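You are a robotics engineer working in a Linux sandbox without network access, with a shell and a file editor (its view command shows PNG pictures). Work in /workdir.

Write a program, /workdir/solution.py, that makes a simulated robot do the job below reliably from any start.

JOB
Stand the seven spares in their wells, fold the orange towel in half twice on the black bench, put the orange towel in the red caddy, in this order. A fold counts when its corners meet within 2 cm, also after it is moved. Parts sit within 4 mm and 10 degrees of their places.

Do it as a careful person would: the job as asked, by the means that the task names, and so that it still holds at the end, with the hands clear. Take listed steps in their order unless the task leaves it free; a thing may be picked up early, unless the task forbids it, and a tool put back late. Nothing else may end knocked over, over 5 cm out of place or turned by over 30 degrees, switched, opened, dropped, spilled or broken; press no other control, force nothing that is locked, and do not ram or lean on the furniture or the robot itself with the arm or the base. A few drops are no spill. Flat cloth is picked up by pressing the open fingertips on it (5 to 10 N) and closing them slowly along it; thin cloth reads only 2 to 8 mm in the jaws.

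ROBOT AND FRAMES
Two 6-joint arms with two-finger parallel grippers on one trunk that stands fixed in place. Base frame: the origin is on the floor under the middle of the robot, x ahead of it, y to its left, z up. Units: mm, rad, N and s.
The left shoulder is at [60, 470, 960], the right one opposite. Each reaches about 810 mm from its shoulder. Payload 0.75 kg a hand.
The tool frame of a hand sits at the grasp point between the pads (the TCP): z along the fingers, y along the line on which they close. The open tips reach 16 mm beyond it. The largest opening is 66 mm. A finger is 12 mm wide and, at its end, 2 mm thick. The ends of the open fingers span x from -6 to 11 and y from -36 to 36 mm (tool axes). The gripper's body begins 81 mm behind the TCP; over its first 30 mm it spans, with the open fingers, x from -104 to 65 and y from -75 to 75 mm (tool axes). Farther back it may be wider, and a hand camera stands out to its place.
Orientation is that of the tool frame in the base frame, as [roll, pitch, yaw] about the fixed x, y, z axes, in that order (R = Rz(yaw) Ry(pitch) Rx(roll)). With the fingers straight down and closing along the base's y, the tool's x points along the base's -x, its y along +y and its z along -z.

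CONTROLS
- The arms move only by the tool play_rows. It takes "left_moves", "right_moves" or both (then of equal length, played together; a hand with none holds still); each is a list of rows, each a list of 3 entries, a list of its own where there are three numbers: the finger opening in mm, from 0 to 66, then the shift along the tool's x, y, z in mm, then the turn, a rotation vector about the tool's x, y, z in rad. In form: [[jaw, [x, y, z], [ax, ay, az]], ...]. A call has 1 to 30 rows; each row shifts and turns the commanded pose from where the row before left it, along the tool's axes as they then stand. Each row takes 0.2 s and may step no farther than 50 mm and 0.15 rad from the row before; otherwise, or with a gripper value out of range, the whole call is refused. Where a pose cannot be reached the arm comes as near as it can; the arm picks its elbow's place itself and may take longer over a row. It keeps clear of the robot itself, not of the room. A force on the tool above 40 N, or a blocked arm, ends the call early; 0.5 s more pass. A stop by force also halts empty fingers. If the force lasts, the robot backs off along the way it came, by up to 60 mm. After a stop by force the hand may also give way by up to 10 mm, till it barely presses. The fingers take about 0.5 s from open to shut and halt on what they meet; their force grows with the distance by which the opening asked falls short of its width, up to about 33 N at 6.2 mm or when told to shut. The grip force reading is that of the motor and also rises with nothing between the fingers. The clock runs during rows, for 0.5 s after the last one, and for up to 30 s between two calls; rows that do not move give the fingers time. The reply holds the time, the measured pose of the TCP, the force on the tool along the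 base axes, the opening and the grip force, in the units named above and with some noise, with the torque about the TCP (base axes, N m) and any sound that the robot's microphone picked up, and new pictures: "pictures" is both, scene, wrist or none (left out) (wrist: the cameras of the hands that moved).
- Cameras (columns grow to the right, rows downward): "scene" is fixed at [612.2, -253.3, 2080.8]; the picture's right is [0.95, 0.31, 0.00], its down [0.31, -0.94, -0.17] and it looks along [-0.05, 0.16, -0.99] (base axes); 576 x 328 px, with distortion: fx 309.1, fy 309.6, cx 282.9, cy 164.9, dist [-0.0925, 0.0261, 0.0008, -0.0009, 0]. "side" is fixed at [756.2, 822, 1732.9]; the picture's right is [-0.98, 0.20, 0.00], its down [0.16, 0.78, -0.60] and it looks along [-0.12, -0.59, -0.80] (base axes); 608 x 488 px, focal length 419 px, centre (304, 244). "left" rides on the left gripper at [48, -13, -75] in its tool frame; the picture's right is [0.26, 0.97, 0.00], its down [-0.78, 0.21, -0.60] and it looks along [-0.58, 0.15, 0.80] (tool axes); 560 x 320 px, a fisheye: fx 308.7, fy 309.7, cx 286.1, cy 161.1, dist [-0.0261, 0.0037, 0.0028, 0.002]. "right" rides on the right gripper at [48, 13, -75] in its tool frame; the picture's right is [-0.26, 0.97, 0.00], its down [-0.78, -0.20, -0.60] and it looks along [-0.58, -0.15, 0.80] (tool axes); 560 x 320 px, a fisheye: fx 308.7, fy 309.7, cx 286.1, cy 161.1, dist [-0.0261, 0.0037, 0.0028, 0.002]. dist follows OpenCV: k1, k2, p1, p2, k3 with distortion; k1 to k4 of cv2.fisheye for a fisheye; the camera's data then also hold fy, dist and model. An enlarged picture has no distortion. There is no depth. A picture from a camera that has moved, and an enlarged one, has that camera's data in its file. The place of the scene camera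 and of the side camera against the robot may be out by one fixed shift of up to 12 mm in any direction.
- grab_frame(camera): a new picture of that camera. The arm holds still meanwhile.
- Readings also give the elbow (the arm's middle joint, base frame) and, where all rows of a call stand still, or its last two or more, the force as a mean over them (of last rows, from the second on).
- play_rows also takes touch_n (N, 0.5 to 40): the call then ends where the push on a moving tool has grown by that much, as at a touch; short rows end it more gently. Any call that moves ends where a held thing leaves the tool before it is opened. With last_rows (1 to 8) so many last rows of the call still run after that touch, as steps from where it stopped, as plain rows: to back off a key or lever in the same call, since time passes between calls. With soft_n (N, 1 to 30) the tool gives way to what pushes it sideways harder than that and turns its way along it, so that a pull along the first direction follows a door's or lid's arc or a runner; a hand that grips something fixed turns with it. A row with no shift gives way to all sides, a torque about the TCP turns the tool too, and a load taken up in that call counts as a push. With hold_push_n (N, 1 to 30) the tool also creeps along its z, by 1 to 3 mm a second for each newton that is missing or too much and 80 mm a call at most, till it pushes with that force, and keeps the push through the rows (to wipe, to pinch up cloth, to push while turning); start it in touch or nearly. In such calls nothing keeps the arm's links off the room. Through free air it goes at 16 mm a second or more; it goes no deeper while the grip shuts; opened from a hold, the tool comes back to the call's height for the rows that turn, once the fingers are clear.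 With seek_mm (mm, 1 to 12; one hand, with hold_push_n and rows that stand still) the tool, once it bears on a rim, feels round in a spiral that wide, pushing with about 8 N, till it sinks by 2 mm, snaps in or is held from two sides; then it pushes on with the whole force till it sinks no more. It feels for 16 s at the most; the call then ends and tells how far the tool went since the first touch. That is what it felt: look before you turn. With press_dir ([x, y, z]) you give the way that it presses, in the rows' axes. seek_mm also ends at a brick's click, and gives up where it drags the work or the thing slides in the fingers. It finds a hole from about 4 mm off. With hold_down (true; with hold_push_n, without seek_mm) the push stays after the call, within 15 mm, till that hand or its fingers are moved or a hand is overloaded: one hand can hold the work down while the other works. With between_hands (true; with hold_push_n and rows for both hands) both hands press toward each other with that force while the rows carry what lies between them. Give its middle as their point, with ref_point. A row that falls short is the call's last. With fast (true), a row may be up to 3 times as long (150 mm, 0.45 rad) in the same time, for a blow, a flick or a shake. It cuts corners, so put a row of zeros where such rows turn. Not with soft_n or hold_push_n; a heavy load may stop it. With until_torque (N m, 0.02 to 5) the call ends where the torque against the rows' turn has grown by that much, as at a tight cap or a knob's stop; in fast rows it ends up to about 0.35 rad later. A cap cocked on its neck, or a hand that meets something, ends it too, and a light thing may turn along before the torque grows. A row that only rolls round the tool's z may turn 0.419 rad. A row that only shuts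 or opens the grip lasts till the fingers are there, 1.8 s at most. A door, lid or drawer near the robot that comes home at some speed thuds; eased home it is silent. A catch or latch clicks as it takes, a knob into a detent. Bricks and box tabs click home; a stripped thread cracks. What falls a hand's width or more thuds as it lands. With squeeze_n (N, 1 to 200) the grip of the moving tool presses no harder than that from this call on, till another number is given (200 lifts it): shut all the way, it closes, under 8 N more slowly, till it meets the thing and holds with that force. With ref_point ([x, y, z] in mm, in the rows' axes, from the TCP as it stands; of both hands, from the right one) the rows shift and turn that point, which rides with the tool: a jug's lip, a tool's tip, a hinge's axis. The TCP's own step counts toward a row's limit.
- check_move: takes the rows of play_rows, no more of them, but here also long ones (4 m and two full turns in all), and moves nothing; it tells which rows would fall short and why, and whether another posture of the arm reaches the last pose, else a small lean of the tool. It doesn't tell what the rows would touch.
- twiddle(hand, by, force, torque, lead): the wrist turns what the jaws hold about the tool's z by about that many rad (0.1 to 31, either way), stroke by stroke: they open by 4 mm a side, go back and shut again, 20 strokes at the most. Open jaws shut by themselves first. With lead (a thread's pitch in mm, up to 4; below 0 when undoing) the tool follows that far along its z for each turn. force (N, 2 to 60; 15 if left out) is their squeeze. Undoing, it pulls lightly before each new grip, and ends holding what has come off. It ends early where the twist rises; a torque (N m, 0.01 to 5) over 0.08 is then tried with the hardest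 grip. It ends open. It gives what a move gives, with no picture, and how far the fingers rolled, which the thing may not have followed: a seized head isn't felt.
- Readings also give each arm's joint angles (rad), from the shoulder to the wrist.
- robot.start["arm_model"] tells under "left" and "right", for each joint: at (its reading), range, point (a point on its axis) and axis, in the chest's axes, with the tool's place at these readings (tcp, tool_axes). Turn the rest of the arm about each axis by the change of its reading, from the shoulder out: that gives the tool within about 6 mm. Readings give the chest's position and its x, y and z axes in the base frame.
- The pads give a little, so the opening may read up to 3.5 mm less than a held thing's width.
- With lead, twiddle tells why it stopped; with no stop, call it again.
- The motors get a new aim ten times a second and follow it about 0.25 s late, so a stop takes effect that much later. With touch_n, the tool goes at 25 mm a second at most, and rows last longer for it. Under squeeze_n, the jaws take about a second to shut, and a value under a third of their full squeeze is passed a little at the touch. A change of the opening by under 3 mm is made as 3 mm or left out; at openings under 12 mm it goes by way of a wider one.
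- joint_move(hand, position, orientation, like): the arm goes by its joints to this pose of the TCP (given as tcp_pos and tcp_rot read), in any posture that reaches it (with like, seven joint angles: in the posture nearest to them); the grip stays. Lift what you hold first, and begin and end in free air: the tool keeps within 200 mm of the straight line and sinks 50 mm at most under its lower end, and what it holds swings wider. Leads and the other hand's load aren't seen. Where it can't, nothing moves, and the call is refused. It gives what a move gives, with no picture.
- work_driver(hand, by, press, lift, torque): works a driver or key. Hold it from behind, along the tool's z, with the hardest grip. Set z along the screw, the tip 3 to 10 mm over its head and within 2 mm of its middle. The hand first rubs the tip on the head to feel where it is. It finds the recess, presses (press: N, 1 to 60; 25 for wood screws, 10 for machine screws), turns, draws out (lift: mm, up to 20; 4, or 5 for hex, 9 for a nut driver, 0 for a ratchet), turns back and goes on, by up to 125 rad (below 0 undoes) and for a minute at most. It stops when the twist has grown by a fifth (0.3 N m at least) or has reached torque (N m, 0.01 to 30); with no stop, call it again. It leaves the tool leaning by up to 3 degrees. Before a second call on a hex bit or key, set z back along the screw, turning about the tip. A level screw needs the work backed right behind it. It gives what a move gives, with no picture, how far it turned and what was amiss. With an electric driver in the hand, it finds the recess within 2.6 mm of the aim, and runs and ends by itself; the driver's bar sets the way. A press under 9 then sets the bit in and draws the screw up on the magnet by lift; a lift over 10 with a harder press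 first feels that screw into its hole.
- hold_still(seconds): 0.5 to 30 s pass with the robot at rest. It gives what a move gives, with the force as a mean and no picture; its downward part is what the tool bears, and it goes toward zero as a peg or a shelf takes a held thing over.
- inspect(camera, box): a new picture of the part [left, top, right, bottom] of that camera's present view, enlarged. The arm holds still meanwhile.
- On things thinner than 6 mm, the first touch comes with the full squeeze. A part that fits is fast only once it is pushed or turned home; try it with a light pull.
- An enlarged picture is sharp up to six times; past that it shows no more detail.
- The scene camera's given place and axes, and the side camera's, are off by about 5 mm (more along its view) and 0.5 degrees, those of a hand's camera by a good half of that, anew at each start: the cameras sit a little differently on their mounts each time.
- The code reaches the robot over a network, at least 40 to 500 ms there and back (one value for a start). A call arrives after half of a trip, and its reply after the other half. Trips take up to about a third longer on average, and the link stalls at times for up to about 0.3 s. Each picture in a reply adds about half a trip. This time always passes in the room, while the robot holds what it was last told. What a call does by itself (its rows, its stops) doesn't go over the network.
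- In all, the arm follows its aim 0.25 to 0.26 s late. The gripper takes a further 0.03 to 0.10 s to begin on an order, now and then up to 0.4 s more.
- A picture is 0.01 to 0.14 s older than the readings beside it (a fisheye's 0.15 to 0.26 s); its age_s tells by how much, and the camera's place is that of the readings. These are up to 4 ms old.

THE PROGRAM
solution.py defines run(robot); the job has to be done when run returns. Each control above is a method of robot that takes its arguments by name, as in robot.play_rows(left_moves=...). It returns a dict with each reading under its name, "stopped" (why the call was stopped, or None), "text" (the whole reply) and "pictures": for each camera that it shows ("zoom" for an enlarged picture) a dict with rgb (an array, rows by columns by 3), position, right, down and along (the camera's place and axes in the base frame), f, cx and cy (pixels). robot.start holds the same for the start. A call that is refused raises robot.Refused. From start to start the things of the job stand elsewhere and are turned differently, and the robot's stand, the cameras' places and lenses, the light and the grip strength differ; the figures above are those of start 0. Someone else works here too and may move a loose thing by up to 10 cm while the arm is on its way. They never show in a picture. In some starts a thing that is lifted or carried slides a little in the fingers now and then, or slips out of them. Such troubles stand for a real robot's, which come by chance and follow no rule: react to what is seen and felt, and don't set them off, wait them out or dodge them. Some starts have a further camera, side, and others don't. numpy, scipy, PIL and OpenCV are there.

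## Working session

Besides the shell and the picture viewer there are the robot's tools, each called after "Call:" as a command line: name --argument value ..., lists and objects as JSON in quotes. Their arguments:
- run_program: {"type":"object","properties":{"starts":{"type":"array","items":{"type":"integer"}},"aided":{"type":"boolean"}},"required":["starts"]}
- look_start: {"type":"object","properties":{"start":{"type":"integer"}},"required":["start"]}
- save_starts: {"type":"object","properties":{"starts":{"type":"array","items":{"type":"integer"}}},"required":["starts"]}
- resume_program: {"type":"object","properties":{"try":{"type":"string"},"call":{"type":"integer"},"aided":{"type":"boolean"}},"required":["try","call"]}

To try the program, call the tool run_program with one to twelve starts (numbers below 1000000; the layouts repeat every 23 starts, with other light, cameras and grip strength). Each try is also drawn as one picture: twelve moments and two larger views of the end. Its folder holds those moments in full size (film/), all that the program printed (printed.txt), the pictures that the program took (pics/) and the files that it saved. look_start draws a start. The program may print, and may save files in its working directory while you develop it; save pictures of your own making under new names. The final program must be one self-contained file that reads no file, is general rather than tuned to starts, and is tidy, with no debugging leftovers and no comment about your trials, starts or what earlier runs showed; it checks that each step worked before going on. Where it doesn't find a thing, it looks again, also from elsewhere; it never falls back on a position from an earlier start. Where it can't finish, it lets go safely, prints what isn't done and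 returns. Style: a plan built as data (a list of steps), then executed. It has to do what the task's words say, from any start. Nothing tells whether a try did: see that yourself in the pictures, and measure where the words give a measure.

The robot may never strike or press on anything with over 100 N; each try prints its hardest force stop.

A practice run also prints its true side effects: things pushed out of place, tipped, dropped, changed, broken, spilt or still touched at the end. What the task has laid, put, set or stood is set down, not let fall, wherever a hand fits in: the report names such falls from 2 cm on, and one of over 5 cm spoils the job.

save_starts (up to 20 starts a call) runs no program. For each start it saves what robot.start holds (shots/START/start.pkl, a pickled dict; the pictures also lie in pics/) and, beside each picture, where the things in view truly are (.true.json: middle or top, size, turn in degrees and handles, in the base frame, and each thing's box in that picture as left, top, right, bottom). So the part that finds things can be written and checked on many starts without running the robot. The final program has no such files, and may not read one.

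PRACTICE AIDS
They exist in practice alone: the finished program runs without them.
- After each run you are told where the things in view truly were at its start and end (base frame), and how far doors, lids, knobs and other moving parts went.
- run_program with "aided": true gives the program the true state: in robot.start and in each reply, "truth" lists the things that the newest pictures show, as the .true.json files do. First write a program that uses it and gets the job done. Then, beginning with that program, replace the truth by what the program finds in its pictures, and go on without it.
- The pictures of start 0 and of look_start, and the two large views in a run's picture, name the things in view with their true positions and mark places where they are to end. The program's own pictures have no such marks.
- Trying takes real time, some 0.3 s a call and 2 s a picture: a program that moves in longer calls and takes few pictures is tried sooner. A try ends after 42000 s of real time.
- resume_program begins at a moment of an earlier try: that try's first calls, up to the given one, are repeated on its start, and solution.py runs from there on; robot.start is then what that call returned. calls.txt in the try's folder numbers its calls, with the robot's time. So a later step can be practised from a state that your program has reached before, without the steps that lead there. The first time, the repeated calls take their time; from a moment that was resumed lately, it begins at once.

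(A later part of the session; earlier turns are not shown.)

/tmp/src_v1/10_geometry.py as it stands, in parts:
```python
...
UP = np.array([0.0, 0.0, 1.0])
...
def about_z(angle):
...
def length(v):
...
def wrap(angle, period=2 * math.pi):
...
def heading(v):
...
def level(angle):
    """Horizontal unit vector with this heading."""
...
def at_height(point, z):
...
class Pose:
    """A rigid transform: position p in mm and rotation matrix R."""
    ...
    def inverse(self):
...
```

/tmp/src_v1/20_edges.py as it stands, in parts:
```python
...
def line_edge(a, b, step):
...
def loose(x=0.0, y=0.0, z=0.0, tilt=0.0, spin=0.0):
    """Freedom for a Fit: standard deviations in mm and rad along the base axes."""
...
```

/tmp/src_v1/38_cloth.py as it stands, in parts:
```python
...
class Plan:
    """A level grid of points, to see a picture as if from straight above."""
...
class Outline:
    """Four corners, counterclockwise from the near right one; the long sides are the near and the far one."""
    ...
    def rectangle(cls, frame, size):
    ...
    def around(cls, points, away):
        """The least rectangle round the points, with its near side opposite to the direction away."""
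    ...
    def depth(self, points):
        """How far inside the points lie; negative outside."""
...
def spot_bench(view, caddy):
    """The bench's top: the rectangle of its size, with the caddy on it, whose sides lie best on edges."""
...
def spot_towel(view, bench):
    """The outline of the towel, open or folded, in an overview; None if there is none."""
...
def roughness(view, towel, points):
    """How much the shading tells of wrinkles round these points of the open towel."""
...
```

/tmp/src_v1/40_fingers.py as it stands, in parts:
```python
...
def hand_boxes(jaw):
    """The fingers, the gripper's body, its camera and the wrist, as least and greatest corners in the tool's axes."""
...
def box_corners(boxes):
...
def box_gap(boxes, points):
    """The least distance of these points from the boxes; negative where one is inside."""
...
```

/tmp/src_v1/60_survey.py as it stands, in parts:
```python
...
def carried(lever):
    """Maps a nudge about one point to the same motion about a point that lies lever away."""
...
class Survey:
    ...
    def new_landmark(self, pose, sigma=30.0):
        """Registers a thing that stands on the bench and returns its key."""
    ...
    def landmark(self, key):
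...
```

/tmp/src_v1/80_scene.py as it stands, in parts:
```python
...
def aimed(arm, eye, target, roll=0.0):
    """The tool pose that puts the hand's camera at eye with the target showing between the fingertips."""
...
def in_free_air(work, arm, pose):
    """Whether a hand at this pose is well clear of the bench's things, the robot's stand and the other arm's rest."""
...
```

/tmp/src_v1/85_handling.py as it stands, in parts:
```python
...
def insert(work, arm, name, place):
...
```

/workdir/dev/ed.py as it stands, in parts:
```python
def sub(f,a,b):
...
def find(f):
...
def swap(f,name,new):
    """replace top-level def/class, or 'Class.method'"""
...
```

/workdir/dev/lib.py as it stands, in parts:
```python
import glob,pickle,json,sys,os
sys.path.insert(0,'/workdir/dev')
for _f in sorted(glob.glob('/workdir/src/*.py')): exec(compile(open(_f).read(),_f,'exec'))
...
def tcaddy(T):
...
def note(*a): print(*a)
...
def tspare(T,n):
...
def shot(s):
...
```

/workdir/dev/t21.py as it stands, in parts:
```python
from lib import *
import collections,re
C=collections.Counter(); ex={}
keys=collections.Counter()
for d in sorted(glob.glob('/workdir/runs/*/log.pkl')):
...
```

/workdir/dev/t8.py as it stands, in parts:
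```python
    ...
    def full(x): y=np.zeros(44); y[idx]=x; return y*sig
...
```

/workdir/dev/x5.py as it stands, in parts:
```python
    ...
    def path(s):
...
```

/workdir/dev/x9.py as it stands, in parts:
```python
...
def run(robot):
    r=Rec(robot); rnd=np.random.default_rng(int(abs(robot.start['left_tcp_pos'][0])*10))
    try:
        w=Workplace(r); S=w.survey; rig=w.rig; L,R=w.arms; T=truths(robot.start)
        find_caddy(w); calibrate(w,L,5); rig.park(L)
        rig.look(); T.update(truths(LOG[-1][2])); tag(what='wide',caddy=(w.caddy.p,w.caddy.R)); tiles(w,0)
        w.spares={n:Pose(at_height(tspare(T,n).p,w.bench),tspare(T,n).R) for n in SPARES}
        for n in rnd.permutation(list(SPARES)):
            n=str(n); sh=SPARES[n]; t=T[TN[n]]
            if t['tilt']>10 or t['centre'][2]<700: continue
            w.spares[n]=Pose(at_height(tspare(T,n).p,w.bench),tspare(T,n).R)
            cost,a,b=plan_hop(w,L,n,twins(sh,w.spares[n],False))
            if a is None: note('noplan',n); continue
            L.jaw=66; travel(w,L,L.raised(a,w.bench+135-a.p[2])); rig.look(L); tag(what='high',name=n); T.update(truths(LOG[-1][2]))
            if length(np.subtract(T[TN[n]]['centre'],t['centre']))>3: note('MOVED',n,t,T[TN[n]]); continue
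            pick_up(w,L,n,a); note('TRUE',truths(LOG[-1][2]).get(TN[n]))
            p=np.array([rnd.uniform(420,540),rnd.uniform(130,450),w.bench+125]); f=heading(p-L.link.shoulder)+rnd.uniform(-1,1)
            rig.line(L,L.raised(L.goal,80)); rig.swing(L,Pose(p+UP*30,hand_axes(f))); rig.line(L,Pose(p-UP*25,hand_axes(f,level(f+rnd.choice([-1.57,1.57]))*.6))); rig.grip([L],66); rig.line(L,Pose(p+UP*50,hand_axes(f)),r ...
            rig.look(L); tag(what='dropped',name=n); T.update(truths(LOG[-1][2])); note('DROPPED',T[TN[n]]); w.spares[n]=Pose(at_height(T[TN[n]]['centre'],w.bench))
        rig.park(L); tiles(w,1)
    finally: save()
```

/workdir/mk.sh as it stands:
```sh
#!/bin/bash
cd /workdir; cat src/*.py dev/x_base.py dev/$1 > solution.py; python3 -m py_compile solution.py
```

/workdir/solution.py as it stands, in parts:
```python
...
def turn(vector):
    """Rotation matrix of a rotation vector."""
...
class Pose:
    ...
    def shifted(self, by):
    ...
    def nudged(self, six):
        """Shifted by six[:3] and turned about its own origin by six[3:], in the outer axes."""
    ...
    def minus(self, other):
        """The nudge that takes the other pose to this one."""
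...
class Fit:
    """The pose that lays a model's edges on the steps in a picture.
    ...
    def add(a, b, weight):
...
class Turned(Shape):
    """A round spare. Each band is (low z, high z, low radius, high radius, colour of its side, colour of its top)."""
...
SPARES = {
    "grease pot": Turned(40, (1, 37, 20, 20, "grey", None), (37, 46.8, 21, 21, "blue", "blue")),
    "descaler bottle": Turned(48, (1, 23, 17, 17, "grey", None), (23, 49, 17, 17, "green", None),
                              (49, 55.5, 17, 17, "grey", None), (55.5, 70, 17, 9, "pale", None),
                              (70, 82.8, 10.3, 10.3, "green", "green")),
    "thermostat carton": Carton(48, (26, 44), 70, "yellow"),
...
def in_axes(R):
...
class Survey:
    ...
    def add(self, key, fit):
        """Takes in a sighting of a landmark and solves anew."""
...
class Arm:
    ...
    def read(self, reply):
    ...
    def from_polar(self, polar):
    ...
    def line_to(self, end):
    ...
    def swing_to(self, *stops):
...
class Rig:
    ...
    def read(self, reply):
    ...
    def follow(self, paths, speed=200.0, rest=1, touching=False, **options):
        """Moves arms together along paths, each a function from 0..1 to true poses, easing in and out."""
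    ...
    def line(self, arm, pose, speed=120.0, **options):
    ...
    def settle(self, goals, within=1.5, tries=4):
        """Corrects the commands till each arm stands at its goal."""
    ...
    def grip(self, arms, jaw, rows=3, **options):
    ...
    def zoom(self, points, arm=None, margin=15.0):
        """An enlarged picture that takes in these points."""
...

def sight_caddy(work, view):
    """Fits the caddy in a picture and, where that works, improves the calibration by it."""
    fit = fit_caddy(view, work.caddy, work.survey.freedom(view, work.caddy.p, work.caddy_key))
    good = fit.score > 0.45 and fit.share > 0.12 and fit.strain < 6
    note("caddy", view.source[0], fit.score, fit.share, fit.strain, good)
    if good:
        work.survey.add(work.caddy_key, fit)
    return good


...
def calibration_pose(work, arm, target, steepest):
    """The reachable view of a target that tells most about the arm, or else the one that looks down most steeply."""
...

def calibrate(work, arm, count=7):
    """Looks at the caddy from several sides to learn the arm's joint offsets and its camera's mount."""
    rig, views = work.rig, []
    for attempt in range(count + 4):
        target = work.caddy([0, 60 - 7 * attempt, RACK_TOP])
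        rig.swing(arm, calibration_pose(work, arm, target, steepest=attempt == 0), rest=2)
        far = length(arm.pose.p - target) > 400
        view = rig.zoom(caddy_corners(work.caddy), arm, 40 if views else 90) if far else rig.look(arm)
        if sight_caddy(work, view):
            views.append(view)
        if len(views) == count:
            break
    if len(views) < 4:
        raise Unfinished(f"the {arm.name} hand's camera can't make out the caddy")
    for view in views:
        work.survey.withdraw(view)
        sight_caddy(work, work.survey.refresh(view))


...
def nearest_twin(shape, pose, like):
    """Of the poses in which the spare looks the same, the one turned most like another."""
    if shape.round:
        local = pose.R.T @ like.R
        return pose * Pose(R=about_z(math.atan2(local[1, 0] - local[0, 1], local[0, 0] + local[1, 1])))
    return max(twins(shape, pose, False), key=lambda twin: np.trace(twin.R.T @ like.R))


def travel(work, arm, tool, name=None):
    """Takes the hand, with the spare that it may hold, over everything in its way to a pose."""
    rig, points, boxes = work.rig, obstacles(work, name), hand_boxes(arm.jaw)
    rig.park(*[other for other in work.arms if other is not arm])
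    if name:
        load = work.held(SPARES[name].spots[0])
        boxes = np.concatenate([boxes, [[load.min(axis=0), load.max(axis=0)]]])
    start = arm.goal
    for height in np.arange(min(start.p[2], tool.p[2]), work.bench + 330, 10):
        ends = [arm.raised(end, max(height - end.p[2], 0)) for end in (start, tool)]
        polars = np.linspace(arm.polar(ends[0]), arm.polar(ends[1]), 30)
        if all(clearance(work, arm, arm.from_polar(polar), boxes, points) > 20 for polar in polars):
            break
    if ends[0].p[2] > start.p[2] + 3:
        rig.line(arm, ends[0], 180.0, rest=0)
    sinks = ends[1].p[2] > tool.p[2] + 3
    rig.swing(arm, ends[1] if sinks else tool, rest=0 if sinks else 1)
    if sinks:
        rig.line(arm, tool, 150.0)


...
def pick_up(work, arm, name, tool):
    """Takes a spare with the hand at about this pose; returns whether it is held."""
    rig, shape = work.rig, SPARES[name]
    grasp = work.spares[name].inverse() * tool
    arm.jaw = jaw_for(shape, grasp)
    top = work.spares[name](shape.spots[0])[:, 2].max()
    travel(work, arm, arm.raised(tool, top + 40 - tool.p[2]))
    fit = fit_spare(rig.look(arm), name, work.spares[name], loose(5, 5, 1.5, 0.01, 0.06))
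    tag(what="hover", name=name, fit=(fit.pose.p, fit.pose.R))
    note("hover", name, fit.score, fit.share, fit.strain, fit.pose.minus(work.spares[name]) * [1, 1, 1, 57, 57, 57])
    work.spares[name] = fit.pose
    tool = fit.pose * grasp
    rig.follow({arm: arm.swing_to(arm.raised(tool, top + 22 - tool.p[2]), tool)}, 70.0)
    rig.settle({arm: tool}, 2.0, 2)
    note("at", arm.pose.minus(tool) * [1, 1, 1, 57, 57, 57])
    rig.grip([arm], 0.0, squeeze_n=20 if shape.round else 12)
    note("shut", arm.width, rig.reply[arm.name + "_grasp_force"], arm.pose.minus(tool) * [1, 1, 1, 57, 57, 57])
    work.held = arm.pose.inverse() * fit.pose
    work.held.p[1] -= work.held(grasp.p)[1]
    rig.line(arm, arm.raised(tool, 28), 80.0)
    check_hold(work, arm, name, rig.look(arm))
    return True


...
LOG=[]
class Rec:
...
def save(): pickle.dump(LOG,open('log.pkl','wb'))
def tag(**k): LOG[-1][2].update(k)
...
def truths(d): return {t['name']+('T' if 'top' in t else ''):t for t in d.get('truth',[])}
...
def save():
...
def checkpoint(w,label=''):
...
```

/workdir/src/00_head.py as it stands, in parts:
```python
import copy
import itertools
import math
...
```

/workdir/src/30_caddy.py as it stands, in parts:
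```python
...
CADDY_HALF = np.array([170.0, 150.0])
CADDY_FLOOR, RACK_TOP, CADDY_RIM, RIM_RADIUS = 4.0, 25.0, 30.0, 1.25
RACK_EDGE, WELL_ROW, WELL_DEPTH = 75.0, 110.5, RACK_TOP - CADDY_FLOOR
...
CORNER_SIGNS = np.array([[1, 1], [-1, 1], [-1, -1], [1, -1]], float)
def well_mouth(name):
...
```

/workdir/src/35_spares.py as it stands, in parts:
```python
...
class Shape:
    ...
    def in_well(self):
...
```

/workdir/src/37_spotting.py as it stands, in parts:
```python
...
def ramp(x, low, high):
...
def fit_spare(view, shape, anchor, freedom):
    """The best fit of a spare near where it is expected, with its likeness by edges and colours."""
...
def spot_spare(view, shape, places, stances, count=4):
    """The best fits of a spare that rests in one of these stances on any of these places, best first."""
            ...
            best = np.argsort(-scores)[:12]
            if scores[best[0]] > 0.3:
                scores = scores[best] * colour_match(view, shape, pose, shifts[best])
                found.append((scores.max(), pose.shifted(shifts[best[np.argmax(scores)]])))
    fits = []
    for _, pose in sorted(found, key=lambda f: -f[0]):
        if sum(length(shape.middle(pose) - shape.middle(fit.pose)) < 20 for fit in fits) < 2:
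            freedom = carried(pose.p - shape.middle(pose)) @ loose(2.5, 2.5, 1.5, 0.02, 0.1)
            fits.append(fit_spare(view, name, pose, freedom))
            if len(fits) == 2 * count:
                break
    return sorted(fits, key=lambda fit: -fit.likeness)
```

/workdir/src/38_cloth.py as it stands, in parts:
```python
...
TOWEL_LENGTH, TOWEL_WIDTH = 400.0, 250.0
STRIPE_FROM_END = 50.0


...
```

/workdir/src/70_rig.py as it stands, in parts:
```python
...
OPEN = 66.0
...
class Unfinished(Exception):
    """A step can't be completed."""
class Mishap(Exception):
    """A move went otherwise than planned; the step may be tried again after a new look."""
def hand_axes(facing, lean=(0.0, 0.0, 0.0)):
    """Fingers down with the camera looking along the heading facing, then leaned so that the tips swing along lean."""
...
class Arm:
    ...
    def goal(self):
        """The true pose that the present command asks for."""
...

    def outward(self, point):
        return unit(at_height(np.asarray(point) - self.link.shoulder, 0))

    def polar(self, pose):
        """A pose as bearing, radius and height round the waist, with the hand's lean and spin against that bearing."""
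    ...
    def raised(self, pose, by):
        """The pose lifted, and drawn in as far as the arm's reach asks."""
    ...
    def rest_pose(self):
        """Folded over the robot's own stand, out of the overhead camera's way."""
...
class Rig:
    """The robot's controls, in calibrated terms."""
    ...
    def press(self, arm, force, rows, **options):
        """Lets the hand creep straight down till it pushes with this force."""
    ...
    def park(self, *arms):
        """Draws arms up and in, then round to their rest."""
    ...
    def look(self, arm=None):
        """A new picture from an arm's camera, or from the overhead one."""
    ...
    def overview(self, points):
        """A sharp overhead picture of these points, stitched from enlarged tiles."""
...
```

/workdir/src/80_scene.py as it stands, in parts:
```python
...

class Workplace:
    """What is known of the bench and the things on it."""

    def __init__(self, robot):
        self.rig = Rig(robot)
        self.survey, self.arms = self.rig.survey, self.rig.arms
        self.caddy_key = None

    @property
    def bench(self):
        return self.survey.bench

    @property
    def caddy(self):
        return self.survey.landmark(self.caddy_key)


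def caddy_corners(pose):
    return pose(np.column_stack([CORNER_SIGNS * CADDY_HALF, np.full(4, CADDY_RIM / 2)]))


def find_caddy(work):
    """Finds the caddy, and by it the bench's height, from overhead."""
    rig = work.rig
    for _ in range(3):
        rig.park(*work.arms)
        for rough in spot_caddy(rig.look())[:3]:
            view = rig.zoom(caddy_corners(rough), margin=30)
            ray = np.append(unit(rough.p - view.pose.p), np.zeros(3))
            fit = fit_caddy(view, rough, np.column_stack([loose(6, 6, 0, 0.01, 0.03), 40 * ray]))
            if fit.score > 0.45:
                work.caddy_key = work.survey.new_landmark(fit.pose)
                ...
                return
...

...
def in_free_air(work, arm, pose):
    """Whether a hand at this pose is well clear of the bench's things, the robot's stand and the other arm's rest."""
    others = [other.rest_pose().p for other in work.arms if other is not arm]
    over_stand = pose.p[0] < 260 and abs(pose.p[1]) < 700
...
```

```bash
cd /workdir && rm src/85_handling.py && cat > src/82_stock.py <<'E'
# ---------------------------------------------------------------- taking stock

ARM_REACH = 830.0
FALLEN = ["lying", "upside down"]


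def seat_of(caddy, name):
    return caddy * Pose(at_height(well_mouth(name), CADDY_FLOOR))


def on_surfaces(work, points):
    """The points dropped onto what lies under them: the bench, the towel, the caddy's floor or its rack."""
    points, local = np.array(points, float), work.caddy.inverse()(points)
    in_caddy = np.all(np.abs(local[..., :2]) < CADDY_HALF, axis=-1)
    points[..., 2] = work.bench + np.where(in_caddy, np.where(local[..., 1] > RACK_EDGE, RACK_TOP, CADDY_FLOOR),
                                           CLOTH * (work.towel.depth(points) > 0))
    return points


def places_near(work, centre, radius, step=3.5):
    grid = Plan(Pose(centre), (radius, radius), step).points.reshape(-1, 3)
    return on_surfaces(work, grid[np.linalg.norm(grid - centre, axis=1) <= radius])


def places_in_reach(work, step):
    places = places_near(work, work.top.middle, length(BENCH_SIZE) / 2 + 60, step)
    nearest = np.min([arm.radius(places) for arm in work.arms], axis=0)
    return places[(work.top.depth(places) > -30) & (nearest < ARM_REACH)]


def look_over(work, points):
    """An overhead picture of these points and of what stands on them, with the arms out of the way."""
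    work.rig.park(*work.rig.arms)
    points = np.atleast_2d(points)
    return work.rig.overview(np.concatenate([points + [x, y, z] for x, y in 30 * CORNER_SIGNS for z in (0, 90)]))


def refit_spare(view, shape, pose, slack):
    """Fits a spare near a pose, letting it lean a little."""
    return fit_spare(view, shape, pose, carried(pose.p - shape.middle(pose)) @ loose(slack, slack, 1.5, 0.02, 0.06))


def search_spare(work, view, name, places, stances):
    """Fits of a spare on these places, leaving out those of other spares and those that proved false."""
    shape = SPARES[name]
    taken = [SPARES[other].middle(pose) for other, pose in work.spares.items() if other != name]
    taken += [place for other, place in work.false_places if other == name]
    return [fit for fit in spot_spare(view, shape, places, stances, 4 + len(taken) // 3)
            if all(length((shape.middle(fit.pose) - place)[:2]) > 15 for place in taken)]


def likeliest(fits, least):
    return max((fit for fit in fits if fit.likeness >= least), key=lambda fit: fit.likeness, default=None)


def take_stock(work):
    """Looks from overhead where the spares are that aren't in their wells yet."""
    names = [name for name in SPARES if name not in work.seated]
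    before = {name: work.spares.pop(name) for name in names if name in work.spares}
    if before:
        view = look_over(work, [pose.p for pose in before.values()])
        for name, pose in before.items():
            fit = refit_spare(view, SPARES[name], pose, 3.0)
            note("stock", name, fit.likeness, fit.pose.p - pose.p) if fit.likeness < LIKELY else None
            if fit.likeness >= LIKELY:
                work.spares[name] = fit.pose
    missing = [name for name in names if name not in work.spares]
    if not missing:
        return
    view, places = look_over(work, places_in_reach(work, 40.0)), places_in_reach(work, 4.0)
    fits = {name: search_spare(work, view, name, places, ["standing"]) for name in missing}
    for name in sorted(missing, key=lambda name: -max([fit.likeness for fit in fits[name]], default=0)):
        free = [fit for fit in fits[name] if all(length(fit.pose.p - pose.p) > 15 for pose in work.spares.values())]
        if not likeliest(free, 0.55 if name in work.handled else LIKELY):
            free += search_spare(work, view, name, places, FALLEN)
        best = likeliest(free, 0.7 * LIKELY)
        note("found", name, best and (best.likeness, best.pose))
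        if best:
            work.spares[name] = best.pose


def search_from_hands(work, name):
    """Looks for a spare with the hands' cameras, from several places over the bench."""
    places = places_in_reach(work, 4.0)
    for arm in work.arms:
        work.rig.park(*[other for other in work.rig.arms if other is not arm])
        middle = heading(work.top.middle - arm.link.shoulder)
        for swing, radius in itertools.product(np.arange(-1.2, 1.3, 0.4), (380, 640)):
            target = at_height(arm.link.shoulder + radius * level(middle + swing), work.bench)
            pose = aimed(arm, target + 340 * UP - 130 * arm.outward(target), target)
            if work.top.depth(target) > -60 and arm.ease(pose) > 0 and in_free_air(work, arm, pose):
                work.rig.swing(arm, pose, rest=2)
                near = places[np.linalg.norm(places - target, axis=1) < 220]
                best = likeliest(search_spare(work, work.rig.look(arm), name, near, ["standing"] + FALLEN), 1.2 * LIKELY)
                note("sweep", name, target, best and (best.likeness, best.pose))
                if best:
                    work.spares[name] = best.pose
                    return
    if not work.false_places:
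        raise Unfinished(f"the {name} was not found")
    work.false_places.clear()
    raise Mishap(f"the {name} was not found")


E
cat > src/84_hops.py <<'E'
# ---------------------------------------------------------------- planning how to carry a spare

FINGER_GAP = 8.0
STAND = np.array([130.0, 200.0, -125.0])  # the front, side and top of the robot's stand, from a shoulder
Hop = collections.namedtuple("Hop", "cost arm name grasp start goal")


def obstacles(work, but=None):
    """Points on the caddy and on the spares."""
    rack = [(x, y, RACK_TOP) for x in np.arange(-165, 166, 7.5) for y in np.arange(RACK_EDGE, CADDY_HALF[1], 7.5)]
    corners = np.column_stack([CORNER_SIGNS * CADDY_HALF, np.full(4, CADDY_RIM)])
    rim = [line_edge(corners[i - 1], corners[i], 6)[0] for i in range(4)]
    things = [pose(SPARES[name].spots[0]) for name, pose in work.spares.items() if name != but]
    return np.concatenate([work.caddy(np.concatenate([rack, *rim]))] + things)


def clearance(work, arm, tool, boxes, points):
    """How far a hand at this pose stays from the points, the bench and the robot's stand."""
    corners = tool(box_corners(boxes))
    stand = np.max((corners - arm.link.shoulder) * [1, np.sign(arm.link.shoulder[1]), 1] - STAND, axis=1)
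    near = np.all((points > corners.min(axis=0) - 25) & (points < corners.max(axis=0) + 25), axis=1)
    return min(box_gap(boxes, tool.inverse()(points[near])), stand.min(), corners[:, 2].min() - work.bench + 3)


def width_in(shape, grasp):
    """How wide the spare is where the fingers pass it."""
    if not shape.round:
        return 2 * float(np.abs(grasp.R[:2, 1]) @ shape.half)
    return 2 * max(max(band[2:4]) for band in shape.bands if band[1] > grasp.p[2] - 17)


def jaw_for(shape, grasp):
    return min(OPEN, width_in(shape, grasp) + 2 * FINGER_GAP)


def awkwardness(work, arm, tool, boxes, points):
    """The cost of working at this pose; infinite where the arm can't take it or the hand doesn't fit."""
    if abs(tool.R[2, 1]) > 0.3 or tool.R[2, 2] > -0.1 or arm.ease(tool) < 0:
        return np.inf
    ease, spin = arm.ease(tool, arm.raised(tool, 90)), arm.polar(tool)[5]
    room = clearance(work, arm, tool, boxes, points) if ease >= 0 and abs(spin) < 2.4 else 0
    lean = math.acos(min(-tool.R[2, 2], 1)) + 2 * abs(tool.R[2, 1])
    return np.inf if room < 1 else 10 * max(0.12 - ease, 0) + 0.2 * spin ** 2 + 8 / min(room, 20) + lean * (1.5 * lean + 0.5)


def twins(shape, pose, any_turn=False):
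    """The poses, turned about its own axis, in which a spare looks the same."""
    count = 24 if shape.round or any_turn else 4 if shape.half[0] == shape.half[1] else 2
    return [pose * Pose(R=about_z(2 * math.pi * i / count)) for i in range(count)]


def grasps(work, shape, pose):
    """Ways to hold a spare that rests at this pose, as poses of the tool in the spare's axes, each with a cost."""
    upright = pose.R[2, 2] > 0.8
    pitches = range(0, 81, 10) if upright else range(-170, 181, 10)
    sides = [0] if shape.round else [side * 90 + skew for side in range(len(set(shape.half))) for skew in (0, -20, 20)]
    holds = [(shape.grip_height if upright else shape.height * (0.6 + 0.25 * pose.R[2, 2]), 0, 0.0)]
    holds += [(shape.height - 8, 0, 2.0), (shape.height - 8, 9, 4.0)] if upright else [(shape.grip_height, 8, 0.5)]
    for (height, short, cost), pitch, side in itertools.product(holds, np.radians(pitches), np.radians(sides)):
        grasp = Pose(UP * height, hand_axes(side, level(side) * pitch)) * Pose(-UP * short)
        yield grasp, cost + 10 * abs(wrap(side, math.pi / 2))


def plan_hop(work, name, goals, arms=None):
    """The easiest way to take a spare to one of these poses, or None."""
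    shape, points, best = SPARES[name], obstacles(work, name), None
    starts = twins(shape, work.spares[name])
    for arm, (grasp, cost) in itertools.product(arms or work.arms, grasps(work, shape, work.spares[name])):
        boxes, ends = hand_boxes(jaw_for(shape, grasp)), []
        for poses in (starts, goals):
            if cost < (best.cost if best else np.inf):
                costs = [awkwardness(work, arm, pose * grasp, boxes, points) for pose in poses]
                cost += min(costs)
                ends.append(poses[int(np.argmin(costs))])
        if cost < (best.cost if best else np.inf):
            best = Hop(cost, arm, name, grasp, *ends)
    return best


def free_spot(work, name, arms, radius):
    """A flat place to put a spare down, clear of the others and about this far from each of these arms."""
    places = places_in_reach(work, 8.0)
    on_towel = work.towel.depth(places)
    cost = np.max([np.abs(arm.radius(places) - radius) for arm in arms], axis=0) / 70
    cost += 6 * ramp(work.top.depth(places), 80, 20) + 6 * ramp(np.abs(on_towel), 42, 26)
    cost += 8 * ramp(Outline.rectangle(work.caddy, 2 * CADDY_HALF).depth(places), -90, -30)
    cost[on_towel > 0] += 5 * work.roughness(places[on_towel > 0])
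    for other, pose in work.spares.items():
        cost += 6 * (other != name) * ramp(np.linalg.norm(places - SPARES[other].middle(pose), axis=1), 150, 50)
    for spot in work.bad_spots:
        cost += 2 * ramp(np.linalg.norm(places - spot, axis=1), 60, 20)
    return Pose(places[np.argmin(cost)])


def next_hop(work, name):
    """The next carry on a spare's way to its well: into it, to where both arms reach, or to a handier stance."""
    shape, pose, arms = SPARES[name], work.spares[name], work.arms
    upright = pose.R[2, 2] > 0.8
    direct = plan_hop(work, name, twins(shape, seat_of(work.caddy, name))) if upright else None
    relay = free_spot(work, name, arms, 560 if len(arms) > 1 else 470)
    if direct and (direct.cost < 6 or length(relay.p - pose.p) < 60):
        return direct
    hop = plan_hop(work, name, twins(shape, relay, any_turn=True) if shape.round else handy_turns(work, shape, relay))
    for arm in arms:
        hop = hop or direct or plan_hop(work, name, twins(shape, free_spot(work, name, [arm], 450), True), [arm])
    for arm in arms:
        spot = free_spot(work, name, [arm], 430)
        spot = spot * Pose(R=about_z(heading(arm.outward(spot.p))))
        lying = [spot * Pose(R=about_z(angle)) * rest for angle in np.arange(6) * math.pi / 3
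                 for rest in shape.stances["lying"]]
        hop = hop or (None if upright else plan_hop(work, name, sum((twins(shape, goal) for goal in lying), []), [arm]))
    return hop


def handy_turns(work, shape, spot):
    """A carton's poses on a spot with a side about square to the arm that serves the rack."""
    bearing = heading(rack_arm(work).outward(spot.p))
    return [spot * Pose(R=about_z(bearing + quarter * math.pi / 2 + skew)) for quarter in range(4) for skew in (0, -0.2, 0.2)]


def rack_arm(work):
    return min(work.arms, key=lambda arm: arm.radius(work.caddy.p))


E
cat > /tmp/e2.py <<'E'
import sys; sys.path.insert(0,'/workdir/dev')
from ed import *
sub('00','import copy\n','import collections\nimport copy\n')
sub('37','fits.append(fit_spare(view, name, pose, freedom))','fits.append(fit_spare(view, shape, pose, freedom))')
sub('38','STRIPE_FROM_END = 50.0','STRIPE_FROM_END = 50.0\nCLOTH = 4.0  # what a layer adds to the height')
sub('70','''    def outward(self, point):''','''    def radius(self, points):
        return np.linalg.norm((np.asarray(points) - self.link.shoulder)[..., :2], axis=-1)

    def outward(self, point):''')
swap('80','Workplace','''
class Workplace:
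    """What is known of the bench and the things on it."""

    def __init__(self, robot):
        self.rig = Rig(robot)
        self.survey, self.arms = self.rig.survey, self.rig.arms
        self.caddy_key = self.top = self.towel = self.roughness = None
        self.spares, self.seated, self.handled = {}, set(), set()
        self.false_places, self.bad_spots = [], []
        self.hop = self.held = None

    @property
    def bench(self):
        return self.survey.bench

    @property
    def caddy(self):
        return self.survey.landmark(self.caddy_key)
''')
sub('80','others = [other.rest_pose().p for other in work.arms if other is not arm]','others = [other.rest_pose().p for other in work.rig.arms if other is not arm]')
sub('80','        rig.park(*work.arms)\n','        rig.park(*rig.arms)\n')
E
python3 /tmp/e2.py; cd dev; cat > t22.py <<'E'
from lib import *
import time,types
def fake(s):
    st,T=shot(s); w=Workplace(types.SimpleNamespace(start=st)); c=tcaddy(T); w.caddy_key=w.survey.new_landmark(c)
    w.top=Outline.rectangle(c*Pose([136,359,0]),BENCH_SIZE); w.towel=Outline.around(np.array(T['orange towel']['corners']),c.R[:,0]); w.roughness=lambda p:0
    w.arms=[a for a in w.rig.arms if w.top.depth(a.link.shoulder)>-700]
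    w.spares={n:tspare(T,n) for n in SPARES}; return w,T
if __name__=='__main__':
  for s in map(int,sys.argv[1:]) if sys.argv[1:] else range(23):
    w,T=fake(s); out=''; t=time.time()
    for n in SPARES:
        out+=' | '+n[:3]
        for i in range(4):
            h=next_hop(w,n)
            if not h: out+=' NONE'; w.spares[n]=seat_of(w.caddy,n); break
            out+=' %s%d:%.0f'%(h.arm.name[0],round(np.degrees(np.arccos(-h.grasp.R[2,2]))),h.cost); w.spares[n]=h.goal
            if length(h.goal.p-seat_of(w.caddy,n).p)<1: break
    print(s,'%.0fs'%(time.time()-t),out)
E
OMP_NUM_THREADS=1 python3 t22.py
```

```text
0 4s  | gre l10:1 r20:4 | des l40:3 r10:1 | the l10:1 r10:5 | dra l10:1 r10:3 | ano l10:1 r10:1 | sea l10:1 r10:2 | lam l10:1 r10:3
1 5s  | gre l0:1 r20:5 | des l0:1 r10:1 | the l0:1 r0:1 | dra l0:1 r0:2 | ano l0:1 r0:1 | sea l0:1 r0:1 | lam l0:1 r0:2
2 5s  | gre l0:1 r0:4 | des l0:1 r0:1 | the l0:1 r0:1 | dra l0:1 r0:2 | ano l0:1 r0:1 | sea l0:1 r0:1 | lam l0:2 r0:2
3 5s  | gre l0:1 r20:4 | des l0:1 r0:1 | the l30:5 r0:1 | dra l20:2 r0:2 | ano l0:1 r0:1 | sea l0:1 r0:1 | lam l0:1 r0:2
4 4s  | gre l0:1 r20:4 | des l0:1 r0:1 | the l0:1 r0:2 | dra l0:1 r0:2 | ano l0:1 r0:1 | sea l20:2 r0:1 | lam l0:1 r0:2
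5 5s  | gre l0:1 r0:4 | des l0:1 r0:1 | the l0:1 r0:2 | dra l0:1 r0:2 | ano l0:1 r0:1 | sea l0:1 r0:1 | lam l40:7 r0:2
6 5s  | gre l0:1 r0:4 | des l0:1 r0:1 | the l50:7 r0:2 | dra l0:1 r0:2 | ano l0:1 r0:1 | sea l0:1 r0:1 | lam l0:1 r0:2
7 5s  | gre l0:1 r0:4 | des l0:1 r0:1 | the l0:1 r0:2 | dra l0:1 r0:2 | ano l0:1 r0:1 | sea l0:1 r0:1 | lam l0:1 r0:2
8 5s  | gre l10:1 r20:5 | des l10:1 r10:1 | the l10:1 r10:2 | dra l10:1 r10:3 | ano l10:1 r10:1 | sea l10:1 r10:2 | lam l10:1 r10:3
9 5s  | gre l10:1 r20:4 | des l10:1 r10:1 | the l10:1 r10:2 | dra l10:1 r10:3 | ano l10:1 r10:1 | sea l10:1 r10:2 | lam l10:1 r10:3
10 5s  | gre l0:1 r30:5 | des l0:1 r10:2 | the l0:1 r0:2 | dra l0:1 r0:2 | ano l0:1 r0:1 | sea l0:1 r0:1 | lam l0:1 r0:2
11 5s  | gre l10:1 r20:4 | des l10:1 r10:2 | the l20:2 r10:2 | dra l10:1 r10:3 | ano l10:1 r10:1 | sea l10:1 r10:2 | lam l10:1 r10:3
12 5s  | gre l20:2 r0:4 | des l0:1 r0:1 | the l0:1 r0:2 | dra l0:1 r0:2 | ano l0:1 r0:1 | sea l0:1 r0:1 | lam l0:1 r0:2
13 5s  | gre l10:1 r20:4 | des l10:1 r10:1 | the l10:1 r20:4 | dra l10:1 r10:3 | ano l10:1 r10:1 | sea l10:1 r10:2 | lam l10:2 r10:3
14 5s  | gre l0:1 r20:5 | des l0:1 r10:1 | the l0:1 r0:1 | dra l0:1 r0:2 | ano l0:1 r0:1 | sea l10:1 r0:1 | lam l0:1 r0:2
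15 5s  | gre l10:1 r20:4 | des l10:1 r10:1 | the l10:1 r10:2 | dra l10:1 r10:3 | ano l10:1 r10:1 | sea l10:1 r10:2 | lam l10:1 r10:3
16 6s  | gre l10:1 r20:4 | des l10:1 r10:1 | the l10:1 r10:2 | dra l10:1 r10:3 | ano l10:1 r10:1 | sea l10:1 r10:2 | lam l10:1 r0:3
17 5s  | gre l0:1 r20:4 | des l10:1 r0:1 | the l0:1 r0:1 | dra l0:1 r0:2 | ano l0:1 r0:1 | sea l0:1 r0:1 | lam l0:1 r0:2
18 5s  | gre l0:1 r0:4 | des l0:1 r0:1 | the l0:1 r0:1 | dra l0:1 r0:2 | ano l0:1 r0:1 | sea l0:1 r0:1 | lam l0:1 r0:2
19 5s  | gre l10:1 r0:4 | des l0:1 r0:1 | the l0:1 r0:2 | dra l0:1 r0:2 | ano l0:1 r0:1 | sea l40:4 r0:1 | lam l0:1 r0:2
20 5s  | gre l0:1 r0:4 | des l0:1 r0:1 | the l30:2 r0:2 | dra l0:1 r0:2 | ano l0:1 r0:1 | sea l0:1 r0:1 | lam l10:1 r0:2
21 2s  | gre r50:9 r20:4 | des NONE | the r30:4 r0:1 | dra r0:2 | ano r0:1 | sea NONE | lam r0:2
22 5s  | gre l20:2 r20:4 | des l20:2 r10:1 | the l0:1 r10:2 | dra l0:1 r0:2 | ano l0:1 r10:1 | sea l0:1 r10:2 | lam l0:1 r0:3
```

```bash
cd /workdir && cat > src/86_handling.py <<'E'
# ---------------------------------------------------------------- handling the spares

OVER_ALL = 135.0  # height of the grasp point at which the fingertips pass over any spare


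def nearest_twin(shape, pose, like):
    """Of the poses in which the spare looks the same, the one turned most like another."""
    if shape.round:
        local = pose.R.T @ like.R
        return pose * Pose(R=about_z(math.atan2(local[1, 0] - local[0, 1], local[0, 0] + local[1, 1])))
    return max(twins(shape, pose), key=lambda twin: np.trace(twin.R.T @ like.R))


def travel(work, arm, tool):
    """Takes the hand, with the spare that it may hold, over everything in its way to a pose."""
    rig, boxes, start = work.rig, hand_boxes(arm.width), arm.goal
    rig.park(*[other for other in rig.arms if other is not arm])
    points, lowest = obstacles(work, work.held and work.hop.name), work.bench + OVER_ALL
    if work.held:
        load = work.held(SPARES[work.hop.name].spots[0])
        boxes, lowest = np.concatenate([boxes, [[load.min(axis=0), load.max(axis=0)]]]), min(start.p[2], tool.p[2])
    for height in lowest + np.arange(0, 200, 10):
        ends = [arm.raised(end, max(height - end.p[2], 0)) for end in (start, tool)]
        polars = np.linspace(arm.polar(ends[0]), arm.polar(ends[1]), 30)
        if all(clearance(work, arm, arm.from_polar(polar), boxes, points) > 20 for polar in polars):
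            break
    if ends[0].p[2] > start.p[2] + 3:
        rig.line(arm, ends[0], 180.0, rest=0)
    sinks = ends[1].p[2] > tool.p[2] + 3
    rig.swing(arm, ends[1] if sinks else tool, rest=0 if sinks else 2)
    if sinks:
        rig.line(arm, tool, 150.0, rest=2)


def rise(work, arm):
    """Lifts a hand clear of everything on the bench."""
    if arm.pose.p[2] < work.bench + OVER_ALL - 10:
        work.rig.line(arm, arm.raised(arm.pose, work.bench + OVER_ALL - arm.pose.p[2]), 100.0)


def viewpoint(work, arm, tool, height):
    """A pose at this height above a grasp, from which the hand's camera sees all of what is grasped."""
    lift = max(height - tool.p[2], 0)
    back = at_height(tool.R @ [15, 0, -min(lift / max(-tool.R[2, 2], 0.1), 110)], 0)
    poses = [arm.raised(tool.shifted(back * part), lift) for part in (1, 0.5, 0)]
    boxes, points = hand_boxes(OPEN), obstacles(work)
    return next((pose for pose in poses if arm.ease(pose) > 0 and clearance(work, arm, pose, boxes, points) > 10), poses[-1])


def sight_spare(work, arm, name, reach):
    """Looks with the hand's camera for a spare round the place where it is expected; returns its fit or None."""
    shape, pose, view = SPARES[name], work.spares[name], work.rig.look(arm)
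    fits = [refit_spare(view, shape, pose, min(reach / 4, 4))]
    for enough, stances in ((0.45, ["standing"]), (0.45 if name in work.handled else LIKELY, FALLEN)):
        if not likeliest(fits, enough):
            fits += search_spare(work, view, name, places_near(work, shape.middle(pose), reach), stances)
    best = likeliest(fits, 0.85 * LIKELY)
    tag(what="sight", name=name, fit=best and (best.pose.p, best.pose.R))
    note("sight", name, len(fits), best and (best.likeness, best.share, best.pose.minus(pose) * [1, 1, 1, 57, 57, 57]))
    if best:
        work.spares[name] = nearest_twin(shape, best.pose, pose)
    return best


def check_hold(work, view):
    """Finds how the spare sits in the fingers, in which it may have slid."""
    tool, shape = work.hop.arm.pose, SPARES[work.hop.name]
    fits = []
    for slide, tilt in itertools.product((0, 6, 12), (0, -0.12, 0.12)):
        anchor = (tool * Pose(R=turn([0, tilt, 0])) * work.held).shifted(-UP * slide)
        freedom = carried(anchor.p - tool.p) @ in_axes(tool.R) @ np.diag([2.0, 1.5, 1.5, 0.015, 0.035, 0.03])
        fits.append(fit_spare(view, shape, anchor, freedom))
    best = likeliest(fits, 1.2 * fits[0].likeness + 0.03) or fits[0]
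    note("hold", fits.index(best), best.likeness, best.share, (tool.inverse() * best.pose).minus(work.held) * [1, 1, 1, 57, 57, 57])
    tag(what="held", name=work.hop.name, fit=(best.pose.p, best.pose.R))
    if best.likeness > 0.12:
        work.held = tool.inverse() * best.pose


def pick_up(work, hop):
    """Looks at the spare from close by, takes it and lifts it a little."""
    rig, arm, name, shape = work.rig, hop.arm, hop.name, SPARES[hop.name]
    work.hop, work.spares[name], arm.jaw = hop, hop.start, jaw_for(shape, hop.grasp)
    travel(work, arm, viewpoint(work, arm, hop.start * hop.grasp, work.bench + OVER_ALL + 5))
    for low in (False, True):
        if not sight_spare(work, arm, name, 24):
            work.false_places.append((name, shape.middle(work.spares.pop(name))))
            raise Mishap(f"the {name} isn't where it was seen")
        tool = work.spares[name] * hop.grasp
        if length(tool.minus(hop.start * hop.grasp) / [1, 1, 1, 0.02, 0.02, 0.02]) > 20 or arm.ease(tool) < -0.06:
            raise Mishap(f"the {name} lies otherwise than it seemed")
        over = arm.raised(tool, shape.top(work.spares[name]) + 28 - tool.p[2])
        rig.follow({arm: arm.swing_to(over, tool) if low else arm.line_to(over)}, 60.0 if low else 100.0, rest=2)
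    rig.settle({arm: tool}, 2.0, 2)
    note("at", arm.pose.minus(tool) * [1, 1, 1, 57, 57, 57])
    work.handled.add(name)
    rig.grip([arm], 0.0, squeeze_n=25 if shape.round else 14)
    note("shut", arm.width, rig.reply[arm.name + "_grasp_force"], arm.pose.minus(tool) * [1, 1, 1, 57, 57, 57])
    if not 2 < arm.width < width_in(shape, hop.grasp) + 4:
        raise Mishap(f"the fingers missed the {name}")
    grasp = work.spares[name].inverse() * arm.pose
    square = Pose(R=about_z(0 if shape.round else -wrap(heading(grasp.R[:, 1]), math.pi / 2)))
    work.held, arm.least_width = (square * grasp).inverse(), min(0.5 * arm.width, 12)
    work.held.p[1] -= work.held(UP * grasp.p[2])[1]
    rig.line(arm, arm.raised(tool, 32), 80.0, rest=2)
    check_hold(work, rig.look(arm))


def let_go(work):
    """Opens the fingers round a spare that rests, and lifts them clear of it."""
    rig, arm, name, shape = work.rig, work.hop.arm, work.hop.name, SPARES[work.hop.name]
    work.spares[name], work.held, tool = arm.pose * work.held, None, arm.pose
    rig.grip([arm], jaw_for(shape, work.hop.grasp), 2)
    over = arm.raised(tool, shape.top(work.spares[name]) + 28 - tool.p[2])
    rig.follow({arm: arm.swing_to(over, viewpoint(work, arm, tool, max(work.bench + OVER_ALL, over.p[2] + 15)))}, 80.0, rest=2)


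def misplacement(work, place):
    """How far the held spare is from this pose."""
    return (work.hop.arm.pose * work.held).minus(place)


def steer(work, place, height, speed, part=1.0):
    """Moves the held spare to a height over a place, making up for this part of its sideways error."""
    arm, error = work.hop.arm, misplacement(work, place) * [part, part, 1, part, part, part]
    work.rig.line(arm, (arm.goal * work.held).nudged(-error).shifted(UP * height) * work.held.inverse(), speed, touching=True)
    note("steer", height, misplacement(work, place) * [1, 1, 1, 57, 57, 57], arm.force)


def set_down(work, place):
    """Carries the held spare to a free place and lets it go once it bears."""
    rig, arm, name = work.rig, work.hop.arm, work.hop.name
    travel(work, arm, arm.raised(place * work.held.inverse(), 32))
    check_hold(work, rig.look(arm))
    steer(work, place, 6, 50.0)
    rig.press(arm, 2.5, 7)
    note("down", misplacement(work, place) * [1, 1, 1, 57, 57, 57], arm.force)
    let_go(work)
    fit = sight_spare(work, arm, name, 70)
    if not fit or abs(fit.pose.R[2, 2] - place.R[2, 2]) > 0.5:
        work.bad_spots.append(place.p)


def insert(work):
    """Carries the held spare to its well, feels it in and lets it go once it stands on the well's floor."""
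    rig, arm, name = work.rig, work.hop.arm, work.hop.name
    place = work.hop.goal
    travel(work, arm, arm.raised(place * work.held.inverse(), WELL_DEPTH + 27))
    for attempt in range(3):
        view = rig.look(arm)
        check_hold(work, view)
        fit = Fit(view, caddy_edges, work.caddy, work.survey.freedom(view, work.caddy.p, work.caddy_key, loose(1, 1, 0.5)))
        tag(caddy=(fit.pose.p, fit.pose.R))
        note("well", fit.score, fit.share, fit.strain, fit.pose(well_mouth(name)) - work.caddy(well_mouth(name)))
        if fit.score < 0.2:
            raise Mishap("the caddy isn't where it was seen")
        place = nearest_twin(SPARES[name], seat_of(fit.pose, name), place)
        steer(work, place, WELL_DEPTH + 10, 40.0)
        steer(work, place, WELL_DEPTH + 4, 20.0, 0.7)
        steer(work, place, WELL_DEPTH - 6, 20.0, 0.5)
        if misplacement(work, place)[2] > WELL_DEPTH - 3:
            rig.press(arm, 5, 3, seek_mm=4 + attempt)
            note("seek", misplacement(work, place) * [1, 1, 1, 57, 57, 57], arm.force, rig.reply["text"][-200:].replace("\n", " "))
        steer(work, place, min(3, misplacement(work, place)[2]) if misplacement(work, place)[2] < WELL_DEPTH - 3 else misplacement(work, place)[2], 30.0, 0.0)
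        rig.press(arm, 3, 5)
        note("in", misplacement(work, place) * [1, 1, 1, 57, 57, 57], arm.force)
        if misplacement(work, place)[2] < 7:
            let_go(work)
            confirm_seat(work, rig.look(arm), name)
            return
        steer(work, place, WELL_DEPTH + 20, 40.0, 0.0)
    raise Mishap(f"the {name} didn't go into its well")


def confirm_seat(work, view, name):
    """Notes whether a picture shows the spare upright and all the way down in its well."""
    seat = seat_of(work.caddy, name)
    fit = fit_spare(view, SPARES[name].in_well(), seat, loose(1.5, 1.5, 1.5, 0.025, 0.04))
    good = fit.likeness > 0.8 * LIKELY and fit.strain < 4.5
    tag(what="seat", name=name, fit=(fit.pose.p, fit.pose.R))
    note("seat", name, good, fit.likeness, fit.share, fit.strain, fit.pose.minus(seat) * [1, 1, 1, 57, 57, 57])
    if good:
        work.seated.add(name)
        work.spares[name] = seat
    else:
        work.seated.discard(name)
    return good


def free_hands(work):
    """Puts a held spare back where it was taken, opens the hands and lifts them clear."""
    if work.held and work.hop.arm.least_width:
        set_down(work, work.hop.start)
    work.held = None
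    for arm in work.arms:
        if arm.jaw < arm.width + 3:
            work.rig.grip([arm], min(max(arm.width + 2 * FINGER_GAP, 30), OPEN), 2)
        rise(work, arm)


def seat_spare(work, name):
    """Brings a spare to its well, by as many carries as that takes."""
    for _ in range(8):
        take_stock(work)
        if name not in work.spares:
            search_from_hands(work, name)
        if name in work.seated:
            return
        queue = sorted(set(work.spares) - work.seated, key=lambda other: length(work.spares[other].p - work.spares[name].p))
        hop = next(filter(None, (next_hop(work, other) for other in queue)), None)
        if not hop:
            raise Unfinished(f"no hand can get at the {name}")
        note("HOP", hop.name, hop.arm.name, hop.cost, hop.start, hop.goal, hop.grasp)
        pick_up(work, hop)
        if length(hop.goal.p - seat_of(work.caddy, hop.name).p) < 1:
            insert(work)
        else:
            set_down(work, hop.goal)
        if name in work.seated:
            return
    raise Mishap(f"the {name} isn't in its well yet")


E
cat > src/95_plan.py <<'E'
# ---------------------------------------------------------------- the plan

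TRIES = 6
Step = collections.namedtuple("Step", "what action arguments", defaults=[()])

PLAN = [
    Step("find the red caddy", find_caddy),
    Step("find the bench and the towel", find_bench),
    Step("calibrate the arms by the caddy", calibrate_arms),
    *[Step(f"stand the {name} in its well", seat_spare, (name,)) for name in SPARES],
]


def carry_out(work, step):
    """Does a step; after a mishap, frees the hands and tries it again."""
    for attempt in range(TRIES):
        try:
            if attempt:
                free_hands(work)
            return step.action(work, *step.arguments)
        except (Mishap, work.rig.robot.Refused) as mishap:
            note("MISHAP", step.what, mishap)
            print(f"While trying to {step.what}: {mishap}")
    raise Unfinished(f"it went wrong {TRIES} times")


def run(robot):
    work = Workplace(robot)
    for index, step in enumerate(PLAN):
        try:
            carry_out(work, step)
        except Unfinished as reason:
            print(f"Stopped: {reason}. Not done: {'; '.join(step.what for step in PLAN[index:])}.")
            return
    print("The job is done.")


E
cat > /tmp/e3.py <<'E'
import sys; sys.path.insert(0,'/workdir/dev')
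from ed import *
sub('35','"grease pot": Turned(40,','"grease pot": Turned(43,')
sub('80','''def sight_caddy(''','''def find_bench(work):
    """Finds the bench's top, which arms reach it, and the towel on it."""
    work.top = spot_bench(work.rig.look(), work.caddy)
    work.arms = [arm for arm in work.rig.arms if work.top.depth(arm.link.shoulder) > -600]
    find_towel(work)


def find_towel(work):
    """Finds the towel's outline from overhead, and how wrinkled it is where."""
    rig = work.rig
    for _ in range(3):
        rig.park(*rig.arms)
        work.top = Outline([at_height(corner, work.bench) for corner in work.top.corners])
        rough = spot_towel(rig.look(), work.top)
        if rough:
            view = rig.zoom(rough.corners, margin=60)
            work.towel = towel = spot_towel(view, work.top) or rough
            work.roughness = lambda points: roughness(view, towel, points)
            tag(what="towel", corners=towel.corners)
            note("towel", towel.corners[:, :2].ravel(), towel.length, towel.widths, towel.misfit)
            return view
    raise Unfinished("the orange towel was not found")


def sight_caddy(''')
sub('80','''        rig.swing(arm, calibration_pose(work, arm, target, steepest=attempt == 0), rest=2)
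''','''        with contextlib.suppress(Mishap):
            rig.swing(arm, calibration_pose(work, arm, target, steepest=attempt == 0), rest=2)
''')
s=open(find('80')).read()
open(find('80'),'w').write(s+'''def calibrate_arms(work):
    for arm in sorted(work.arms, key=lambda arm: arm.radius(work.caddy.p)):
        calibrate(work, arm)
        work.rig.park(arm)


''')
sub('80','def calibrate(work, arm, count=7)','def calibrate(work, arm, count=6)')
sub('00','import copy\n','import contextlib\nimport copy\n')
sub('82','''    """Looks from overhead where the spares are that aren't in their wells yet."""
''','''    """Looks from overhead where the towel is, and the spares that aren't in their wells yet."""
    find_towel(work)
''')
E
python3 /tmp/e3.py
cat > dev/y1.py <<'E'
import traceback
def tnote(label=''):
    T={}
    for n,k,o in LOG: T.update(truths(o))
    return T
_read=Rig.read
def run(robot):
    r=Rec(robot)
    try:
        w=Workplace(r)
        for step in PLAN[:globals().get('UPTO',99)]:
            t=time.time(); c=time.process_time(); note('STEP',step.what)
            try: carry_out(w,step)
            except Unfinished as e: note('UNFINISHED',e); print('UNFINISHED',step.what,e); break
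            note('took',time.time()-t,time.process_time()-c)
            rough=w.roughness; w.roughness=None; checkpoint(w,step.what); w.roughness=rough
    except Exception: note(traceback.format_exc()); print(traceback.format_exc()[-600:])
    finally: save()
E
./mk.sh y1.py; python3 -m pyflakes solution.py 2>&1 | head
```

```text
python3.13: No module named pyflakes
```

Call:
run_program --starts '[2]' --aided true

```text
start 2: the program ran to its end; ended at 367 s after 262 calls; force stops 0; side effects: kit grease is still touched; picture: runs/027_start2/film.png
truly, at the start (base frame, mm): grease pot middle [599.0, 458.0, 756.0], turned 80.0 degrees; small descaler bottle middle [332.0, 476.0, 774.0], turned -34.0 degrees; yellow thermostat carton middle [517.0, 263.0, 767.0], turned 150.0 degrees; drain valve middle [503.0, 512.0, 761.0], turned 113.0 degrees; anode rod middle [437.0, 322.0, 781.0], turned -52.0 degrees; sealant stick middle [354.0, 343.0, 768.0], turned 81.0 degrees; blue lamp carton middle [219.0, 276.0, 760.0], turned -91.0 degrees; orange towel middle [402.0, 13.0, 737.0], its own corners [[275.0, -188.0, 735.0], [528.0, -185.0, 738.0], [523.0, 213.0, 735.0], [279.0, 211.0, 735.0]], 98% lying open; black bench top [529.0, -21.0, 732.0], turned -91.0 degrees; red caddy top [384.0, -414.0, 736.0], turned -91.0 degrees; red caddy middle [385.0, -378.0, 747.0], turned -91.0 degrees
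truly, at the end (base frame, mm): grease pot middle [360.0, -23.0, 786.0], turned 122.0 degrees; small descaler bottle middle [332.0, 476.0, 774.0], turned -34.0 degrees; yellow thermostat carton middle [517.0, 263.0, 767.0], turned 150.0 degrees; drain valve middle [503.0, 512.0, 761.0], turned 113.0 degrees; anode rod middle [437.0, 322.0, 781.0], turned -52.0 degrees; sealant stick middle [354.0, 343.0, 768.0], turned 81.0 degrees; blue lamp carton middle [219.0, 276.0, 760.0], turned -91.0 degrees; orange towel middle [402.0, 13.0, 737.0], its own corners [[275.0, -188.0, 735.0], [528.0, -185.0, 738.0], [523.0, 213.0, 735.0], [279.0, 211.0, 735.0]], 98% lying open; black bench top [529.0, -21.0, 732.0], turned -91.0 degrees; red caddy top [384.0, -414.0, 736.0], turned -91.0 degrees; red caddy middle [385.0, -378.0, 747.0], turned -91.0 degrees
While trying to stand the grease pot in its well: the right hand lost its hold
solution.py:2070: UserWarning: Gimbal lock detected. Setting third angle to zero since it is not possible to uniquely determine all angles.
  def note(*a): NOTES.append('[%d] '%ncalls()+' '.join(fmt(x) for x in a))
While trying to stand the grease pot in its well: stopped in row 3 (right hand): it sank and bears again, or is held from two sides; the commanded pose is now the measured one
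While trying to stand the grease pot in its well: right hand out of reach, approached as far as the arm can
While trying to stand the grease pot in its well: right hand out of reach, approached as far as the arm can
While trying to stand the grease pot in its well: right hand out of reach, approached as far as the arm can
While trying to stand the grease pot in its well: right hand out of reach, approached as far as the arm can
UNFINISHED stand the grease pot in its well it went wrong 6 times
```

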